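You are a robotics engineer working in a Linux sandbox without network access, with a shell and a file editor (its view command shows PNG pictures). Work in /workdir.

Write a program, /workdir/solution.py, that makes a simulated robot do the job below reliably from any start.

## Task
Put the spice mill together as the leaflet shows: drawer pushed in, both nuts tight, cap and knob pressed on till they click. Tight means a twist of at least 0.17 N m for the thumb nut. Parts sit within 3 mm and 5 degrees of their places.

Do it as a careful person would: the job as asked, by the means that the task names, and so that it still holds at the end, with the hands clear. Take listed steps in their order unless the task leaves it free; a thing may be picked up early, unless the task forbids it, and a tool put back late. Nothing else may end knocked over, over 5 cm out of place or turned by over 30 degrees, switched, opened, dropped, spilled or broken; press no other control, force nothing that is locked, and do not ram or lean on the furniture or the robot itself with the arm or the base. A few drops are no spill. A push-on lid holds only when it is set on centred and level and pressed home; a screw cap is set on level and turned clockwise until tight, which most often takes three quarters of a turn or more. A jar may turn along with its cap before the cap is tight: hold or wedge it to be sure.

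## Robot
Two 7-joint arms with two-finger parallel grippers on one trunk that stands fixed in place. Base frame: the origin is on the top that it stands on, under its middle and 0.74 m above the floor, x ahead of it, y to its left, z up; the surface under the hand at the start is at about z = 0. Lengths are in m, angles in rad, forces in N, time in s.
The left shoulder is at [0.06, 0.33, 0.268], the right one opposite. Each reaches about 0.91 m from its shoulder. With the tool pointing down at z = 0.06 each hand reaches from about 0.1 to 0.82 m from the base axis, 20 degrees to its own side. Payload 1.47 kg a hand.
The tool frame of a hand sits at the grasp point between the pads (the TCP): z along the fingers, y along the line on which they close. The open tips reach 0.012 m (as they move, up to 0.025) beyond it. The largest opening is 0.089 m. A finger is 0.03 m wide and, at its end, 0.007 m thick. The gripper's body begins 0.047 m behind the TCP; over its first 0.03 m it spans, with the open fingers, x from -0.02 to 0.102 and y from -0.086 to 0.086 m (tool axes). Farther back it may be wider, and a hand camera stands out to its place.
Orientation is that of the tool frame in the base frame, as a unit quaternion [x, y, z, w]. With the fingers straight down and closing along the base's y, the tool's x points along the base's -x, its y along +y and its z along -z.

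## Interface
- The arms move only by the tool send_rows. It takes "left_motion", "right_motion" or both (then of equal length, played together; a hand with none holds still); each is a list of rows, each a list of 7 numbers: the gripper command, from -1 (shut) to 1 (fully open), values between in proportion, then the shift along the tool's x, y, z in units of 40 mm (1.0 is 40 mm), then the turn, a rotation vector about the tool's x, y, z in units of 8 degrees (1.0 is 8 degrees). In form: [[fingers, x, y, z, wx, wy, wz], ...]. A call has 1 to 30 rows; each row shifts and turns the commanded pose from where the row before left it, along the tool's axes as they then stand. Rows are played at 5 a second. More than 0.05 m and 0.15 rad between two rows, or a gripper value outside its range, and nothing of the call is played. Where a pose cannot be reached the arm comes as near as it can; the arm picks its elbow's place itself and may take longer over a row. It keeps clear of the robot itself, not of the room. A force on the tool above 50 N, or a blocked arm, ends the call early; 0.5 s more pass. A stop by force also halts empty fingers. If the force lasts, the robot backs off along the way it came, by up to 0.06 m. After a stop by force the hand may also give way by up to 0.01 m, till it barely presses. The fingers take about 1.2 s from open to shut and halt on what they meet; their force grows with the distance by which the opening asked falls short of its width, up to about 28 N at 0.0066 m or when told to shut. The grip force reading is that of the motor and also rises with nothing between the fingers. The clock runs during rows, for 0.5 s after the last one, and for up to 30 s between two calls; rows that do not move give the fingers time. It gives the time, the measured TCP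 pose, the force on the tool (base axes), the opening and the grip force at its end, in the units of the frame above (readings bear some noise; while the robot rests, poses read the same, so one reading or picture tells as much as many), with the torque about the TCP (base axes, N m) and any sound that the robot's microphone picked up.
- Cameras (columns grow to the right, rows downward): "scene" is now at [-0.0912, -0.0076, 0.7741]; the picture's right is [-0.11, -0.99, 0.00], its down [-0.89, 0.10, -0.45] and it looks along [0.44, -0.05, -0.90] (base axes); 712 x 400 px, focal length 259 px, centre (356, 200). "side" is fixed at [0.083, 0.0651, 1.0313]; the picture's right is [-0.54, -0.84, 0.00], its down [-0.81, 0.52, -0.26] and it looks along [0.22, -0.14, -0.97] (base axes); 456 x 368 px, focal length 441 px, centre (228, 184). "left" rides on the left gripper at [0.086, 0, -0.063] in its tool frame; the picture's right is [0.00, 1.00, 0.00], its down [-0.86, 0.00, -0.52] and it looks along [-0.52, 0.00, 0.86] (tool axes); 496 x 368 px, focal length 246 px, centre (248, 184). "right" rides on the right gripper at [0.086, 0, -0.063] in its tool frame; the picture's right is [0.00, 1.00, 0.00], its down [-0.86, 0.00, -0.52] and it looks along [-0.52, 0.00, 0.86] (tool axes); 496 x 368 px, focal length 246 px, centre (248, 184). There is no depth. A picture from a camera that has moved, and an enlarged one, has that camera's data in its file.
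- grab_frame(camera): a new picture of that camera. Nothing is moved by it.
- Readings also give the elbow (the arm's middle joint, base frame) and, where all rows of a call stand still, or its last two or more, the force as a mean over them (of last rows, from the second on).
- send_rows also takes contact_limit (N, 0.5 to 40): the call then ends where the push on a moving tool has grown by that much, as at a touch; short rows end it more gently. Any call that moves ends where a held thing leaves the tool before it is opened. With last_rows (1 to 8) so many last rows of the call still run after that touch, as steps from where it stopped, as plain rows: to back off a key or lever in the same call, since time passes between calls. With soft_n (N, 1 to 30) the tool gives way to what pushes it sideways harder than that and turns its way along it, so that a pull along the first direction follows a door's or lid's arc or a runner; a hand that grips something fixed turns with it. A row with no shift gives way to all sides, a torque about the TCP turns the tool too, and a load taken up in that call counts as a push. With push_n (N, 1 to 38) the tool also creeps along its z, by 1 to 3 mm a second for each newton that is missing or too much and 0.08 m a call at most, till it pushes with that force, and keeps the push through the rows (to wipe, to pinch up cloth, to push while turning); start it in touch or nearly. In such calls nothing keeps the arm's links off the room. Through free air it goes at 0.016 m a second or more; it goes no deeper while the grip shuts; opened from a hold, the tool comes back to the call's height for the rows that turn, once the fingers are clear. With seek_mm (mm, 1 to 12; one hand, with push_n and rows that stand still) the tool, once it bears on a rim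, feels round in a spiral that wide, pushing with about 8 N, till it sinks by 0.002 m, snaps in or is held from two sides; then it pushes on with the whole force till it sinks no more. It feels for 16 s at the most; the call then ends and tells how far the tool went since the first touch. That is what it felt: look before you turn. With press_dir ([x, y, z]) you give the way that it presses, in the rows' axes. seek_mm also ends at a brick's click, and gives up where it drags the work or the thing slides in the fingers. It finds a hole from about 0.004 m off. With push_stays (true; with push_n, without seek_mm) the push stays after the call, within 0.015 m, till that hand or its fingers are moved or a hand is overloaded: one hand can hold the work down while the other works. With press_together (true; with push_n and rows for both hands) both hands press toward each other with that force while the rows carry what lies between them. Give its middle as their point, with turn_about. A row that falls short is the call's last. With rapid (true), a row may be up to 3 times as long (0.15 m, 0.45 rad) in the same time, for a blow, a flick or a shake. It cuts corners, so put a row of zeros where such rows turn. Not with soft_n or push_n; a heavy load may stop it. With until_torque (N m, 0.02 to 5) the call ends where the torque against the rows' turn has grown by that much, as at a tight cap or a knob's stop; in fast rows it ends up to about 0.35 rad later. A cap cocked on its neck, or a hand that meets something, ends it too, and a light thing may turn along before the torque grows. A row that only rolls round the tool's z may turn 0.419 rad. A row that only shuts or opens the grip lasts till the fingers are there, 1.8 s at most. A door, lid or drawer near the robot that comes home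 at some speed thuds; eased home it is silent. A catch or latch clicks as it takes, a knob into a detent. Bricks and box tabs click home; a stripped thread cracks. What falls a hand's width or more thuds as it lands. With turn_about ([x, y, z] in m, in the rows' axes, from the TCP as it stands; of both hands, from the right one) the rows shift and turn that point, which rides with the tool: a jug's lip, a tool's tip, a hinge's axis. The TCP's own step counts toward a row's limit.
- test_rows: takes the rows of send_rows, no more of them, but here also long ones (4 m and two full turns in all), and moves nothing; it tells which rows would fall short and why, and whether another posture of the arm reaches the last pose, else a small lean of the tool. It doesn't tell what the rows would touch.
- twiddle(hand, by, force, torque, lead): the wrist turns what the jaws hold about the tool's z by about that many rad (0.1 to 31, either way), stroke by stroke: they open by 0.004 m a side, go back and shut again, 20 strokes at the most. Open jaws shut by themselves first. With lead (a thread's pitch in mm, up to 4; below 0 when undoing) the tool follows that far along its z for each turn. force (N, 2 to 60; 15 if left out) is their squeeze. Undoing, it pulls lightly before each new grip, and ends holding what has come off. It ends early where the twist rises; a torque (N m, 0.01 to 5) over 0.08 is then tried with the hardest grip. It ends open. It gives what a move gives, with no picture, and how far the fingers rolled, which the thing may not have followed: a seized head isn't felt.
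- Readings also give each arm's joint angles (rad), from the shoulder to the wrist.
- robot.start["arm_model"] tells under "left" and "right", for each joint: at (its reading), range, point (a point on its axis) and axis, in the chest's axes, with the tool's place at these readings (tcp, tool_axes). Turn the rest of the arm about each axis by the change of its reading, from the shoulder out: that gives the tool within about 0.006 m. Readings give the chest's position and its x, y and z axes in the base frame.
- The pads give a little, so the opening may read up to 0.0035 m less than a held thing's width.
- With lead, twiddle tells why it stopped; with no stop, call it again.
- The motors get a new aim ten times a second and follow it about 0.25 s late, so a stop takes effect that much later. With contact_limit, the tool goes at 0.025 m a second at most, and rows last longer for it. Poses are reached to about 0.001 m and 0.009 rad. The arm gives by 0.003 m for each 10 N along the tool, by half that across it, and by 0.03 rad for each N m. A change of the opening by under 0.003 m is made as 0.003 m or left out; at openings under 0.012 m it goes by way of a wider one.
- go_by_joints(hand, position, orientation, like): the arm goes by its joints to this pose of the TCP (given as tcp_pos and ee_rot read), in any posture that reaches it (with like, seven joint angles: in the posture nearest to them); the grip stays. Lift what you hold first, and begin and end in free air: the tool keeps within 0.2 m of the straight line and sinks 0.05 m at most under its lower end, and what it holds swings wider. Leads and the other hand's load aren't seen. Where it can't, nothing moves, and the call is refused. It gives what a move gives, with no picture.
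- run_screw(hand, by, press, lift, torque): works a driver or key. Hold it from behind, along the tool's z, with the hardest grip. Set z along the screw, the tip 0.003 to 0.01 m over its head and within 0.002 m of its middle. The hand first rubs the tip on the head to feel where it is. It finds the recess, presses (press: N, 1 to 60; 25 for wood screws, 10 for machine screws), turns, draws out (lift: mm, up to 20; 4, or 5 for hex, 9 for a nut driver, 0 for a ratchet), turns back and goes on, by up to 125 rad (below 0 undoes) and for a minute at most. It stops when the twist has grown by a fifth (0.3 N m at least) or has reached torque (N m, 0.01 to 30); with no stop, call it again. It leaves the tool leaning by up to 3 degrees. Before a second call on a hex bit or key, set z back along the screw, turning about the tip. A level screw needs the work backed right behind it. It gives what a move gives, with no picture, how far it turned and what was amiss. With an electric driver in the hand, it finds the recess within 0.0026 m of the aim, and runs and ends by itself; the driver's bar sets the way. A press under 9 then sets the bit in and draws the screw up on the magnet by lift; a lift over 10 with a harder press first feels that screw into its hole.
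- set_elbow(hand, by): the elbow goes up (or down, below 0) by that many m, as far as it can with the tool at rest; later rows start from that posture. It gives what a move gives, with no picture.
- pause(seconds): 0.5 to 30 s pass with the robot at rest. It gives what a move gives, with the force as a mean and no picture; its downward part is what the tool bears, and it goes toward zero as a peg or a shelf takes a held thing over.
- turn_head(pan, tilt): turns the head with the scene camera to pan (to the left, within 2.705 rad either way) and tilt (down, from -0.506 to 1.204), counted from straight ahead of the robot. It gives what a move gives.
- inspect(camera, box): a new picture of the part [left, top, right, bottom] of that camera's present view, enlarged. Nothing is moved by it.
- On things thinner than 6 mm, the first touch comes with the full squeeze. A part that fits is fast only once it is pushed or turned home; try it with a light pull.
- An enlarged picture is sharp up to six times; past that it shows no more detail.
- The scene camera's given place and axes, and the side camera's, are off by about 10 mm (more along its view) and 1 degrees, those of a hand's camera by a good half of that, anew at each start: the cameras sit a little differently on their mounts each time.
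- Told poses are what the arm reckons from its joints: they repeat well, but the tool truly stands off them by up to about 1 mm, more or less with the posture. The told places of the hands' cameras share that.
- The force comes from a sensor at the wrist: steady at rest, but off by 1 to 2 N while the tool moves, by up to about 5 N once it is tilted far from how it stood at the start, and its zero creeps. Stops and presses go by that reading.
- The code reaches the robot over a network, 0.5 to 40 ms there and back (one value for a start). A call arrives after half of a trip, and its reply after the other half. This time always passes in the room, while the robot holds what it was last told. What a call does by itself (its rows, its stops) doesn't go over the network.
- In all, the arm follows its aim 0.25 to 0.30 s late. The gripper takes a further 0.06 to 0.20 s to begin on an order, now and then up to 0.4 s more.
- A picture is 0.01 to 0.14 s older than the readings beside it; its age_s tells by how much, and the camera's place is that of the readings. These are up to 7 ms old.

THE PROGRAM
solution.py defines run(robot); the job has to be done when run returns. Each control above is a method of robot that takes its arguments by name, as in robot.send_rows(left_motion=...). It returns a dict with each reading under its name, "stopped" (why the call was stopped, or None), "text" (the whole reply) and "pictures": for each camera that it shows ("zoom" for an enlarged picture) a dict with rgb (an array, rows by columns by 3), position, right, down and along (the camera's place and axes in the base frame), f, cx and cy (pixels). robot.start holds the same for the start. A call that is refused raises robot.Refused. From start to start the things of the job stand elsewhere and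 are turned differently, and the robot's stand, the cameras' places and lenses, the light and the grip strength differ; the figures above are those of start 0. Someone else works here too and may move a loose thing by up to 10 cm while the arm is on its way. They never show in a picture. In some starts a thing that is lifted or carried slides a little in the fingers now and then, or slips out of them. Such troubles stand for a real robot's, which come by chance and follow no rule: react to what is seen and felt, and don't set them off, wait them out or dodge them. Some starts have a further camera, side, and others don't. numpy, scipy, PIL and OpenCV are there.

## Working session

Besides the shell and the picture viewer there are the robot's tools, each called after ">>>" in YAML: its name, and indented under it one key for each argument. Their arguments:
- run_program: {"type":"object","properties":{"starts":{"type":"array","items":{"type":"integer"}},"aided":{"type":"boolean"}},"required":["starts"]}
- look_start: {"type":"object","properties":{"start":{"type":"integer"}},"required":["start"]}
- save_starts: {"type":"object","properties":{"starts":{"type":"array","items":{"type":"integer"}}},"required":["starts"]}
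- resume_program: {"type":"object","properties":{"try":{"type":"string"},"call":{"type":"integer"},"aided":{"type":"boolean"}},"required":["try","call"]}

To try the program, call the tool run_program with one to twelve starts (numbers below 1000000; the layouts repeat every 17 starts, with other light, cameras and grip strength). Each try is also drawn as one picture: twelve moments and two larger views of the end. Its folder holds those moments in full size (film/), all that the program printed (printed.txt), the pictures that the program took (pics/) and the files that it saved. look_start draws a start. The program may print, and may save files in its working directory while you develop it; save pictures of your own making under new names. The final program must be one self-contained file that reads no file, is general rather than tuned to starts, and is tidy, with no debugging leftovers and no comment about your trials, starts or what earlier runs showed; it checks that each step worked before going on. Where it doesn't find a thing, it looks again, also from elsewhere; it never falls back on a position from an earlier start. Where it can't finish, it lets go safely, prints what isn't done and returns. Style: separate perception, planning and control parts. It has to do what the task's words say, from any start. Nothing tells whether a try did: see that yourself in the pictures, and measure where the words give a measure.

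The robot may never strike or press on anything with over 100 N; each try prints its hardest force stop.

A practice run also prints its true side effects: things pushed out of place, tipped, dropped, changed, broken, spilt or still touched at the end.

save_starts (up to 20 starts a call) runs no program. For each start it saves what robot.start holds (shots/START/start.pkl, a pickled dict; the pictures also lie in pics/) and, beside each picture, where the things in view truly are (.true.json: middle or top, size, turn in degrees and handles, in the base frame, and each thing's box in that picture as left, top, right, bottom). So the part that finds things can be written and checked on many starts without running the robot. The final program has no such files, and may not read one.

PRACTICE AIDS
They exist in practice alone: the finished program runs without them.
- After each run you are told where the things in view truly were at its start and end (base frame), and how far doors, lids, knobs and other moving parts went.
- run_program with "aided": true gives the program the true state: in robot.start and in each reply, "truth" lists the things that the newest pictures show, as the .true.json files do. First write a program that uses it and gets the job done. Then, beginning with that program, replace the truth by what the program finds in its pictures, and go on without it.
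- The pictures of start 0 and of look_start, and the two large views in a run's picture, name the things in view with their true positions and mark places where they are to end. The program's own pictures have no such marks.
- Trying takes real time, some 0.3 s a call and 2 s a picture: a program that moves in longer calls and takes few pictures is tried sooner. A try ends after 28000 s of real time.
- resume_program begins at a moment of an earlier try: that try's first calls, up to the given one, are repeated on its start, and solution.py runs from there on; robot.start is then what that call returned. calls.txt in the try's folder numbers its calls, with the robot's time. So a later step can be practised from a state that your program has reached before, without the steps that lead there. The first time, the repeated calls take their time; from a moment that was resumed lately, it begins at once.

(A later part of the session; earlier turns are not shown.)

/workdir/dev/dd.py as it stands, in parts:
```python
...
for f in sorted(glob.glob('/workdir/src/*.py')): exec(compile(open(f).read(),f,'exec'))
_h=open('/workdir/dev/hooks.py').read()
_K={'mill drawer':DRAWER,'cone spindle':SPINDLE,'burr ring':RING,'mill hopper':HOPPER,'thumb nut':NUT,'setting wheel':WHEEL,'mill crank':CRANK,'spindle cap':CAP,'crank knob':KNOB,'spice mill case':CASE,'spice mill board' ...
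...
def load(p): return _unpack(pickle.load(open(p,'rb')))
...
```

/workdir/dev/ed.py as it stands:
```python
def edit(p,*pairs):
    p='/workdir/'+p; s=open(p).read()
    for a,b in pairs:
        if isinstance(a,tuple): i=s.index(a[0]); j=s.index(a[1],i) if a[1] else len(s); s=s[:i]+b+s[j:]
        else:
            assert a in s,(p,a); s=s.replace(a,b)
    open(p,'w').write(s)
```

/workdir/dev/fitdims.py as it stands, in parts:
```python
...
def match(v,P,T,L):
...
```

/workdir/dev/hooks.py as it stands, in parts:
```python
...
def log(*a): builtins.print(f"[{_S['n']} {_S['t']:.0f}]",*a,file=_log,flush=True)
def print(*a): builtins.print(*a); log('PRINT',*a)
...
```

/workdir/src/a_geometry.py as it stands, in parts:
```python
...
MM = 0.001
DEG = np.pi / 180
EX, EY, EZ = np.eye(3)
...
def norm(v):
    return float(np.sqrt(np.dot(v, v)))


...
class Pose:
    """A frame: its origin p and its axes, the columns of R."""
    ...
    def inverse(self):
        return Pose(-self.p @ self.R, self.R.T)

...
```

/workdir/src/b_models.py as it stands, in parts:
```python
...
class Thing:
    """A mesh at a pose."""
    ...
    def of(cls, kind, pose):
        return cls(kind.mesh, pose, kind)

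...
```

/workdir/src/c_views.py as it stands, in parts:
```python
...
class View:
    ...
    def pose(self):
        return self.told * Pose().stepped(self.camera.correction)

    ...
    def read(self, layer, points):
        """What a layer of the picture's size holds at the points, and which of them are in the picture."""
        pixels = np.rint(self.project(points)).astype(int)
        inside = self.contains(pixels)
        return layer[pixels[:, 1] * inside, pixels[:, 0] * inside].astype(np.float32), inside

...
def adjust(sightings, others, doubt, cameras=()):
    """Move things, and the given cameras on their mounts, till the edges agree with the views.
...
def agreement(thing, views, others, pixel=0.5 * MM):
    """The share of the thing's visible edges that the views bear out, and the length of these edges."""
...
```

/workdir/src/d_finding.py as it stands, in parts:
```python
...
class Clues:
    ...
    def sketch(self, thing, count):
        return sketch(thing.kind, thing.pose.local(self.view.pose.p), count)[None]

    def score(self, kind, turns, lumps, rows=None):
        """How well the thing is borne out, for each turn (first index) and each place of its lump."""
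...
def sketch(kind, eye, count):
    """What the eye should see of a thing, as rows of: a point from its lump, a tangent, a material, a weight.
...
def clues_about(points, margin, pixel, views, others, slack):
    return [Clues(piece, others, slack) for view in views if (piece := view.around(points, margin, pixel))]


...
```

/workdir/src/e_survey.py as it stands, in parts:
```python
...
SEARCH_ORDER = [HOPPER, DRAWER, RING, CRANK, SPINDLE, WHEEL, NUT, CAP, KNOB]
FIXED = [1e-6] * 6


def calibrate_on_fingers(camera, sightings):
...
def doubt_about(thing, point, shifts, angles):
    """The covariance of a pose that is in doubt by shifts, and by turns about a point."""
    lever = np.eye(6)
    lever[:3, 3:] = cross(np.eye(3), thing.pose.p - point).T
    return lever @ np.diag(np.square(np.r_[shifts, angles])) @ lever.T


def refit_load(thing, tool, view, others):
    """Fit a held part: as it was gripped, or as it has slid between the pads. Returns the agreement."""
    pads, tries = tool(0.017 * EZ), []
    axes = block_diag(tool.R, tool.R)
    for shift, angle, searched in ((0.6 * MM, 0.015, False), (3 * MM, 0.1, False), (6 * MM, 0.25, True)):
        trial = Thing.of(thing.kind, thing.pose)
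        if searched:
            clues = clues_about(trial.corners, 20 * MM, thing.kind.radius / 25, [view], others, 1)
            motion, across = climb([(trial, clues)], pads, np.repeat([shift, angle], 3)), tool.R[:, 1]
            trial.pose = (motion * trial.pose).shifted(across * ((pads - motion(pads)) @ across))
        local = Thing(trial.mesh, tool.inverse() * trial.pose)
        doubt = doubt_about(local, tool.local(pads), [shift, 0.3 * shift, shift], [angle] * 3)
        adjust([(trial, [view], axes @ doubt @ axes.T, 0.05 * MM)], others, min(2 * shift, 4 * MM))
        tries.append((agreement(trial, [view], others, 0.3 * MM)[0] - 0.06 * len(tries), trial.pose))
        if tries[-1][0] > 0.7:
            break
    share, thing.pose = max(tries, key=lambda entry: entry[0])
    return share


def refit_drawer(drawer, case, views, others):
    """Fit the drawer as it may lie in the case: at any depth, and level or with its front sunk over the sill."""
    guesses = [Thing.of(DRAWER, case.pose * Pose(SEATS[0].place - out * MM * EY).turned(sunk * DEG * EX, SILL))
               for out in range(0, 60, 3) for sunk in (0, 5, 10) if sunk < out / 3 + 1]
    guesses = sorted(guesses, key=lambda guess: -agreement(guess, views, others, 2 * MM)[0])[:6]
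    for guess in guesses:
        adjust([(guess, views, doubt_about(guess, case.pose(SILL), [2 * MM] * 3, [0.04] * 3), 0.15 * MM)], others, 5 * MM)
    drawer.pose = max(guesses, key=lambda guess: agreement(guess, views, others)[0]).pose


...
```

```bash
cd /workdir; cat > /tmp/e.py <<'E'
import sys; sys.path.insert(0,'/workdir/dev')
from ed import edit
edit('src/e_survey.py',
(("def refit_load(","def refit_drawer"),'''def slid_poses(thing, tool, view, others, count):
    """Poses to which a held part may have slid and swung between the pads, those that a view bears out best."""
    clues = clues_about(thing.corners, 20 * MM, 0.5 * MM, [view], others, 1)
    slides = np.arange(-12, 13, 1.5) * MM
    steps = np.array(list(itertools.product(slides, slides, np.arange(-6, 7) * 0.05)))
    turns = Rotation.from_rotvec(steps[:, 2:] * tool.R[:, 1]).as_matrix()
    pads = tool(PADS) + steps[:, :2] @ tool.R.T[::2]
    lumps = pads + turns @ (thing.pose(thing.kind.lump) - tool(PADS))
    scores = sum((clue.score(thing.kind, turns @ thing.pose.R, lumps[:, None], clue.sketch(thing, 120))[:, 0]
                  for clue in clues), np.zeros(len(steps)))
    for _ in range(count):
        best = scores.argmax()
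        scores[(abs(steps - steps[best]) < [2 * MM, 2 * MM, 0.07]).all(1)] = -np.inf
        yield Pose(pads[best], turns[best]) * Pose(-tool(PADS)) * thing.pose


def refit_load(thing, tool, view, others):
    """Fit a held part: as it was gripped, or as it has slid between the pads. Returns the agreement."""
    def fitted(pose, shift, angle, handicap):
        trial, axes = Thing.of(thing.kind, pose), block_diag(tool.R, tool.R)
        doubt = doubt_about(Thing(thing.mesh, tool.inverse() * pose), PADS, [shift, 0.3 * shift, shift], [angle] * 3)
        adjust([(trial, [view], axes @ doubt @ axes.T, 0.05 * MM)], others, 2 * shift)
        slid = norm(trial.middle - thing.middle)
        return agreement(trial, [view], others, 0.3 * MM)[0] - handicap - 5 * slid, trial.pose

    tries = [fitted(thing.pose, 0.6 * MM, 0.015, 0)]
    if tries[0][0] < 0.75:
        guesses = [thing.pose, *slid_poses(thing, tool, view, others, 8)]
        tries += [fitted(pose, 1.5 * MM, 0.05, 0.05) for pose in guesses]
    share, thing.pose = max(tries, key=lambda entry: entry[0])
    return share


'''),
("FIXED = [1e-6] * 6\n","FIXED = [1e-6] * 6\nPADS = 17 * MM * EZ  # about where the pads bear, in the tool's frame\n"))
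E
python3 /tmp/e.py
cat > dev/loads.py <<'E'
exec(open('/workdir/dev/dd.py').read())
import re
for run in sys.argv[1:]:
  for d in sorted(glob.glob(f'/workdir/runs/{run}')):
    seen=set()
    for l in open(d+'/log.txt'):
        m=re.match(r'\[(\d+) \d+\]\s+load (.*?) (-?\d\.\d\d) at \[(.*?)\] E\[(.*?)\]( tilt \S+)?',l)
        if not m or (m[2] in seen and m[2]=='drawer'): continue
        seen.add(m[2])
        th,tool,view,others=load(d+f'/d{int(m[1]):04d}_load.pkl')
        e=np.array(m[5].split(),float); true=np.array(m[4].split(),float)-e; e0=th.middle*1000-true
        t0=time.time(); r=refit_load(th,tool,view,others); e1=th.middle*1000-true
        print(f'{d[-7:]} {m[1]} {m[2][-6:]} prior {norm(e0):.1f} old {m[3]} {norm(e):.1f} new {r:.2f} {norm(e1):.1f}',e1,f'tilt {th.pose.tilt/DEG:.1f}',m[6] or '',f'{time.time()-t0:.1f}s')
E
python3 dev/loads.py 033_start{0,3,7,14,12}
```

```text
_start0 108 drawer prior 1.6 old 0.58 0.7 new 0.58 0.5 [ 0.4  0.1 -0.4] tilt 0.2  1.8s
_start0 160 pindle prior 0.6 old 0.64 1.2 new 0.65 1.8 [-0.7  1.  -1.3] tilt 0.9  tilt 0.6/0 0.8s
_start0 191 r ring prior 1.0 old 0.71 0.8 new 0.71 0.8 [-0.1  0.7 -0.3] tilt 0.2  0.8s
_start0 273 hopper prior 1.9 old 0.74 0.9 new 0.69 0.9 [-0.9  0.1 -0. ] tilt 0.2  1.1s
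_start0 310 mb nut prior 1.5 old 0.68 1.9 new 0.69 1.8 [-0.5  1.3  1.2] tilt 1.0  tilt 0.7/0 0.9s
_start0 394 mb nut prior 0.6 old 0.65 1.7 new 0.51 1.0 [ 0.8 -0.3  0.6] tilt 0.9  tilt 1.0/0 0.7s
_start0 475  wheel prior 1.0 old 0.61 0.7 new 0.63 1.6 [0.4 0.6 1.4] tilt 0.8  tilt 2.0/0 0.8s
_start0 522 crank prior 1.3 old 0.79 0.9 new 0.78 0.9 [-0.  -0.8 -0.4] tilt 0.3  tilt 0.3/0 0.0s
_start0 554 cap prior 0.7 old 0.75 2.4 new 0.78 2.9 [1.9 1.  2. ] tilt 1.2  tilt 1.6/1 1.4s
_start0 585 knob prior 0.7 old 0.70 2.2 new 0.76 3.4 [-0.1  2.  -2.8] tilt 2.8  tilt 3.3/3 1.5s
_start3 150 drawer prior 1.0 old 0.77 1.5 new 0.73 1.5 [-1.3  0.  -0.7] tilt 0.3  tilt 0.3/0 1.7s
_start3 217 pindle prior 0.5 old 0.70 0.3 new 0.70 0.3 [-0.2  0.2 -0. ] tilt 0.5  tilt 0.5/0 1.4s
_start3 248 r ring prior 1.1 old 0.81 0.5 new 0.81 0.5 [ 0.2 -0.4  0.3] tilt 0.7  tilt 0.7/1 0.0s
_start3 293 hopper prior 0.5 old 0.71 1.5 new 0.67 1.5 [-1.5 -0.1 -0. ] tilt 1.3  tilt 1.3/1 1.9s
_start3 332 mb nut prior 1.2 old 0.65 0.9 new 0.66 1.1 [-0.1  1.1  0.2] tilt 4.0  tilt 0.5/0 1.2s
_start3 410 mb nut prior 0.7 old 0.65 1.4 new 0.63 1.3 [-1.2  0.4 -0.3] tilt 2.7  tilt 0.9/0 0.8s
_start3 494  wheel prior 0.7 old 0.66 0.9 new 0.65 0.8 [-0.7  0.1  0.5] tilt 0.5  tilt 0.5/0 1.0s
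_start3 537 crank prior 0.6 old 0.70 1.7 new 0.57 2.0 [-1.2 -0.7 -1.5] tilt 1.1  0.8s
_start3 572 cap prior 0.9 old 0.93 1.2 new 0.92 1.3 [-0.5  0.8 -0.8] tilt 0.1  0.0s
_start7 90 drawer prior 1.8 old 0.64 1.2 new 0.71 1.0 [-0.7  0.7  0.3] tilt 2.1  tilt 0.8/0 1.1s
_start7 251 pindle prior 1.5 old 0.71 0.7 new 0.71 0.7 [-0.1  0.4  0.6] tilt 1.7  tilt 1.6/2 0.8s
_start7 258 pindle prior 1.5 old 0.77 1.2 new 0.77 1.1 [-0.9 -0.2  0.6] tilt 0.7  tilt 0.6/1 0.0s
_start7 296 r ring prior 0.8 old 0.81 0.5 new 0.81 0.5 [ 0.2 -0.4 -0.1] tilt 0.3  tilt 0.3/0 0.0s
_start7 329 hopper prior 0.6 old 0.71 0.7 new 0.71 0.6 [ 0.3 -0.6  0.1] tilt 0.5  tilt 0.5/0 1.2s
_start7 366 mb nut prior 1.2 old 0.70 2.5 new 0.65 1.5 [ 0.3 -0.9  1.2] tilt 1.8  tilt 1.3/0 0.9s
_start7 578 mb nut prior 1.7 old 0.69 0.7 new 0.63 0.7 [-0.  -0.5 -0.5] tilt 1.2  tilt 0.4/1 0.8s
_start7 655  wheel prior 1.6 old 0.63 1.2 new 0.63 1.1 [-0.8 -0.3  0.7] tilt 1.3  tilt 1.4/0 1.1s
_start7 699 crank prior 0.7 old 0.76 1.2 new 0.76 1.4 [ 0.7 -1.  -0.5] tilt 0.6  tilt 0.4/0 0.8s
_start7 740 cap prior 0.8 old 0.86 0.7 new 0.84 0.7 [-0.7 -0.2  0.1] tilt 0.1  0.0s
_start7 794 knob prior 1.4 old 0.63 1.2 new 0.69 1.5 [-0.  -1.5 -0.1] tilt 2.0  tilt 0.3/2 0.8s
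start14 111 drawer prior 0.6 old 0.80 0.4 new 0.79 0.4 [ 0.3  0.2 -0.1] tilt 0.9  tilt 0.9/0 0.0s
start14 163 pindle prior 5.0 old 0.52 3.8 new 0.60 3.4 [ 2.1 -1.7  2.1] tilt 2.4  tilt 0.9/0 0.9s
start14 250 pindle prior 7.8 old 0.52 5.3 new 0.59 1.7 [ 0.8 -0.6  1.3] tilt 0.5  tilt 3.8/2 0.9s
start14 370 pindle prior 4.8 old 0.57 4.7 new 0.58 6.6 [-3.3  3.1 -4.8] tilt 7.1  tilt 4.7/4 1.1s
start12 117 drawer prior 4.5 old 0.64 1.7 new 0.70 0.7 [-0.6 -0.3  0.2] tilt 3.2  tilt 1.7/4 0.9s
```

```bash
cd /workdir && wc -l src/*.py dev/*.py && cat src/0_head.py src/a_geometry.py
```

```text
    11 src/0_head.py
   264 src/a_geometry.py
   269 src/b_models.py
   178 src/c_views.py
   276 src/d_finding.py
   162 src/e_survey.py
    80 src/k_kinematics.py
    75 src/l_room.py
    70 src/m_grasps.py
   368 src/n_planner.py
   148 src/o_control.py
   130 src/p_mover.py
   179 src/q_lookout.py
   339 src/r_job.py
    45 dev/base0.py
    90 dev/base1.py
    41 dev/boot.py
     6 dev/build.py
    27 dev/col.py
    18 dev/common.py
    19 dev/dd.py
    37 dev/dims.py
    25 dev/e1.py
    14 dev/e10.py
    31 dev/e11.py
    11 dev/e2.py
    25 dev/e3.py
    24 dev/e4.py
    22 dev/e5.py
    26 dev/e6.py
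     9 dev/e7.py
    35 dev/e8.py
    25 dev/e9.py
     7 dev/ed.py
    19 dev/exp1.py
    20 dev/exp2.py
    24 dev/exp3.py
    38 dev/exp4.py
    25 dev/exp5.py
    16 dev/exp6.py
    22 dev/exp7.py
    26 dev/fitcase.py
    92 dev/fitdims.py
    32 dev/fitfing.py
    45 dev/fitparts.py
    58 dev/hand0.py
   124 dev/hooks.py
    13 dev/loads.py
    21 dev/maps.py
    12 dev/mont.py
    62 dev/plan.py
    13 dev/surv.py
     7 dev/t.py
    26 dev/t2.py
    22 dev/vis.py
    27 dev/why.py
  3830 total
"""Put the spice mill together as its leaflet shows."""
import copy
import functools
import itertools

import cv2
import numpy as np
from scipy.linalg import block_diag
from scipy.ndimage import gaussian_filter
from scipy.spatial import cKDTree
from scipy.spatial.transform import Rotation
# ======================================================================================
# Geometry: rotations, poses and meshes
# ======================================================================================
MM = 0.001
DEG = np.pi / 180
EX, EY, EZ = np.eye(3)
CUBE = np.array(list(itertools.product((-1, 1), repeat=3)))


def norm(v):
    return float(np.sqrt(np.dot(v, v)))


def unit(v):
    return np.asarray(v, float) / max(norm(v), 1e-12)


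def units(vectors):
    return vectors / np.maximum(np.linalg.norm(vectors, axis=-1, keepdims=True), 1e-12)


def dots(a, b):
    return np.einsum("...i,...i->...", a, b)


def cross(a, b):
    return a[..., [1, 2, 0]] * b[..., [2, 0, 1]] - a[..., [2, 0, 1]] * b[..., [1, 2, 0]]


def wrap(angle, period=2 * np.pi):
    return (angle + period / 2) % period - period / 2


def heading(angle):
    return np.array([np.cos(angle), np.sin(angle), 0.0])


def azimuth(v):
    return float(np.arctan2(v[1], v[0]))


def turn(vector):
    """Rotation matrix of a rotation vector."""
    return cv2.Rodrigues(np.asarray(vector, float))[0]


def turn_vector(matrix):
    return Rotation.from_matrix(matrix).as_rotvec()


def orthonormal(matrix):
    u, _, v = np.linalg.svd(matrix)
    return u @ v


def turn_between(a, b):
    """The least rotation that takes the direction a to the direction b."""
    a, b = unit(a), unit(b)
    axis = np.cross(a, b)
    if norm(axis) < 1e-9:
        return np.eye(3) if a @ b > 0 else turn(np.pi * unit(np.cross(a, [0.3, 0.8, 0.5])))
    return turn(unit(axis) * np.arctan2(norm(axis), a @ b))


class Pose:
    """A frame: its origin p and its axes, the columns of R."""

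    def __init__(self, p=(0, 0, 0), R=None):
        self.p = np.array(p, float)
        self.R = np.eye(3) if R is None else np.array(R, float)

    def __mul__(self, other):
        return Pose(self.p + self.R @ other.p, self.R @ other.R)

    def __call__(self, points):
        return np.asarray(points, float) @ self.R.T + self.p

    def inverse(self):
        return Pose(-self.p @ self.R, self.R.T)

    def local(self, points):
        return (np.asarray(points, float) - self.p) @ self.R

    def shifted(self, by):
        return Pose(self.p + by, self.R)

    def raised(self, by):
        return Pose(self.p + by * EZ, self.R)

    def turned(self, vector, about=None):
        """Turned by a rotation vector in base axes, about its origin or a given point."""
        R = turn(vector)
        about = self.p if about is None else np.asarray(about, float)
        return Pose(about + R @ (self.p - about), R @ self.R)

    def stepped(self, step):
        return Pose(self.p + step[:3], turn(step[3:6]) @ self.R)

    def step_to(self, other):
        return np.r_[other.p - self.p, turn_vector(other.R @ self.R.T)]

    def toward(self, other, share):
        return self.stepped(self.step_to(other) * share)

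    @property
    def yaw(self):
        return azimuth(self.R[:, 0])

    @property
    def tilt(self):
        return float(np.arccos(np.clip(self.R[2, 2], -1, 1)))


def level(p, yaw=0.0):
    return Pose(p, turn(yaw * EZ))


def lathe(profile, material, at=(0, 0, 0), axis=EZ, sides=32):
    """A solid of revolution; the (r, z) profile, in mm, runs counter-clockwise."""
    angles = np.arange(sides) * 2 * np.pi / sides
    points, rings, faces, materials = [], [], [], []
    for r, z in profile:
        count = sides if r > 0 else 1
        rings.append(len(points) + np.arange(sides) % count)
        points += [(r * np.cos(a), r * np.sin(a), z) for a in angles[:count]]
    for k in range(len(profile)):
        low, high = rings[k], rings[(k + 1) % len(profile)]
        for i in range(sides):
            j = (i + 1) % sides
            for face in ((low[i], low[j], high[j]), (low[i], high[j], high[i])):
                if len(set(face)) == 3:
                    faces.append(face)
                    materials.append(material)
    return (np.array(points) @ turn_between(EZ, axis).T + at) * MM, faces, materials


def prism(outline, low, high, material):
    """An upright prism over a convex counter-clockwise outline, in mm."""
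    n = len(outline)
    points = [(x, y, z) for z in (low, high) for x, y in outline]
    faces = [(0, i + 1, i) for i in range(1, n - 1)] + [(n, n + i, n + i + 1) for i in range(1, n - 1)]
    for i in range(n):
        j = (i + 1) % n
        faces += [(i, j, n + j), (i, n + j, n + i)]
    return np.array(points, float) * MM, faces, [material] * len(faces)


def rounded(xs, ys, radius):
    """The outline of a rectangle with round corners."""
    (x0, x1), (y0, y1) = (np.sort(ends) + [radius, -radius] for ends in (xs, ys))
    return [corner + radius * heading((k + step / 3) * np.pi / 2)[:2]
            for k, corner in enumerate([(x1, y1), (x0, y1), (x0, y0), (x1, y0)]) for step in range(4)]


def squared(solid, radius, half_x, half_y):
    """A lathed solid with its circles of the given radius drawn out to rectangles, in mm."""
    points, faces, materials = solid
    ring = np.isclose(np.hypot(points[:, 0], points[:, 1]), radius * MM)
    points[ring, :2] *= np.array([half_x, half_y]) * MM / np.abs(points[ring, :2]).max(1, keepdims=True)
    return points, faces, materials


def block(xs, ys, zs, material):
    (x0, x1), (y0, y1) = sorted(xs), sorted(ys)
    return prism([(x0, y0), (x1, y0), (x1, y1), (x0, y1)], *zs, material)


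def cylinder(radius, low, high, material, at=(0, 0, 0), bore=0.0, axis=EZ, sides=32):
    return lathe([(bore, low), (radius, low), (radius, high), (bore, high)], material, at, axis, sides)


class Mesh:
    """Solids joined to one body, with the edges and the surface points that pictures show of it."""

    def __init__(self, *solids):
        starts = np.cumsum([0] + [len(s[0]) for s in solids])
        self.points = np.vstack([s[0] for s in solids])
        self.faces = np.vstack([np.array(s[1]) + k for s, k in zip(solids, starts)])
        self.materials = np.concatenate([s[2] for s in solids])
        corners = self.points[self.faces]
        normals = cross(corners[:, 1] - corners[:, 0], corners[:, 2] - corners[:, 0])
        self.areas = np.linalg.norm(normals, axis=1) / 2
        self.normals = normals / np.maximum(2 * self.areas, 1e-15)[:, None]
        self.offsets = dots(self.normals, corners[:, 0])
        ends = np.sort(np.stack([self.faces, np.roll(self.faces, -1, 1)], -1).reshape(-1, 2), 1)
        order = np.lexsort(ends.T)
        self.edges, self.beside = ends[order[::2]], order.reshape(-1, 2) // 3
        self.creases = dots(*self.normals[self.beside.T]) < np.cos(33 * DEG)
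        self.middle = (self.points.min(0) + self.points.max(0)) / 2
        self.corners = self.middle + CUBE * (self.points.max(0) - self.middle)
        self.radius = float(np.linalg.norm(self.points - self.middle, axis=1).max())
        self.samples = int(np.clip(40 * len(solids), 220, 1400))

    def cloud(self):
        """Points on the creases and the surface, close enough together to stand for the body."""
        spacing = max(4 * MM, self.radius / 20)
        creases = [np.linspace(a, b, int(norm(b - a) / spacing) + 2) for a, b in self.points[self.edges[self.creases]]]
        points = np.vstack([self.points, *creases, self.surface(int(self.areas.sum() / spacing ** 2) + 1)[0]])
        return points[np.sort(np.unique(np.rint(points / spacing * 3), axis=0, return_index=True)[1])]

    def facing(self, eye):
        return self.normals @ eye > self.offsets

    def cast(self, eye, rays):
        """How far each unit ray from the eye runs till it meets this body, and the material there."""
        lengths, materials = np.full(len(rays), np.inf), np.full(len(rays), -1)
        ahead = self.middle - eye
        near = np.flatnonzero(ahead @ ahead - np.maximum(rays @ ahead, 0) ** 2 < self.radius ** 2
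                              if norm(ahead) > self.radius else np.ones(len(rays)))
        front = np.flatnonzero(self.facing(eye)) if len(near) else []
        if len(front) == 0:
            return lengths, materials
        a, b, c = (self.points[self.faces[front]] - eye).transpose(1, 0, 2)
        walls = [cross(*pair).T.astype(np.float32) for pair in ((a, b), (b, c), (c, a))]
        for start in range(0, len(near), 1000):
            some = near[start:start + 1000]
            chosen = rays[some].astype(np.float32)
            ray, face = np.nonzero((chosen @ walls[0] <= 0) & (chosen @ walls[1] <= 0) & (chosen @ walls[2] <= 0))
            normals = self.normals[front[face]]
            run = dots(normals, a[face]) / np.minimum(dots(normals, rays[some[ray]]), -1e-9)
            order = np.argsort(-run)
            lengths[some[ray[order]]] = run[order]
            materials[some[ray[order]]] = self.materials[front[face[order]]]
        return lengths, materials

    def shows(self, eye, points):
        """Which of the points this body leaves in sight of the eye."""
        lengths = np.linalg.norm(points - eye, axis=1)
        return self.cast(eye, (points - eye) / lengths[:, None])[0] > lengths - 0.4 * MM

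    def outline(self, eye, count):
        """Points spread over the edges seen from the eye, their tangents and the length each stands for."""
        front = self.facing(eye)[self.beside]
        rim = front[:, 0] != front[:, 1]
        chosen = np.flatnonzero(rim | (self.creases & front[:, 0]))
        a, b = self.points[self.edges[chosen].T]
        ray = (a + b) / 2 - eye
        seen = np.linalg.norm(cross(b - a, ray), axis=1) / np.linalg.norm(ray, axis=1)
        total = np.cumsum(seen)
        marks = (np.arange(count) + 0.5) * total[-1] / count
        k = np.searchsorted(total, marks)
        share = 1 - (total[k] - marks) / seen[k]
        points = a[k] + (b - a)[k] * share[:, None]
        shown = self.shows(eye, points)
        self.last = (chosen[k][shown], share[shown])  # DEV
        weights = np.where(rim[chosen[k]], 1.0, 0.5) * total[-1] / count
        return points[shown], (b - a)[k][shown], weights[shown]

    def surface(self, count, areas=None):
        """Points spread evenly over the surface, and the faces that they lie on."""
        total = np.cumsum(self.areas if areas is None else areas)
        face = np.searchsorted(total, (np.arange(count) + 0.5) * total[-1] / count)
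        s, t = (np.arange(count)[:, None] * [0.7548777, 0.5698403] % 1).T
        s, t = np.where(s + t > 1, 1 - s, s), np.where(s + t > 1, 1 - t, t)
        a, b, c = self.points[self.faces[face]].transpose(1, 0, 2)
        return a + (b - a) * s[:, None] + (c - a) * t[:, None], face

    def patches(self, eye, count):
        """Points spread over the surface seen from the eye, their materials and the area each stands for."""
        areas = self.areas * np.maximum(self.normals @ unit(eye - self.middle), 0)
        points, faces = self.surface(count, areas)
        shown = self.shows(eye, points)
        return points[shown], self.materials[faces[shown]], np.full(shown.sum(), areas.sum() / count)
```

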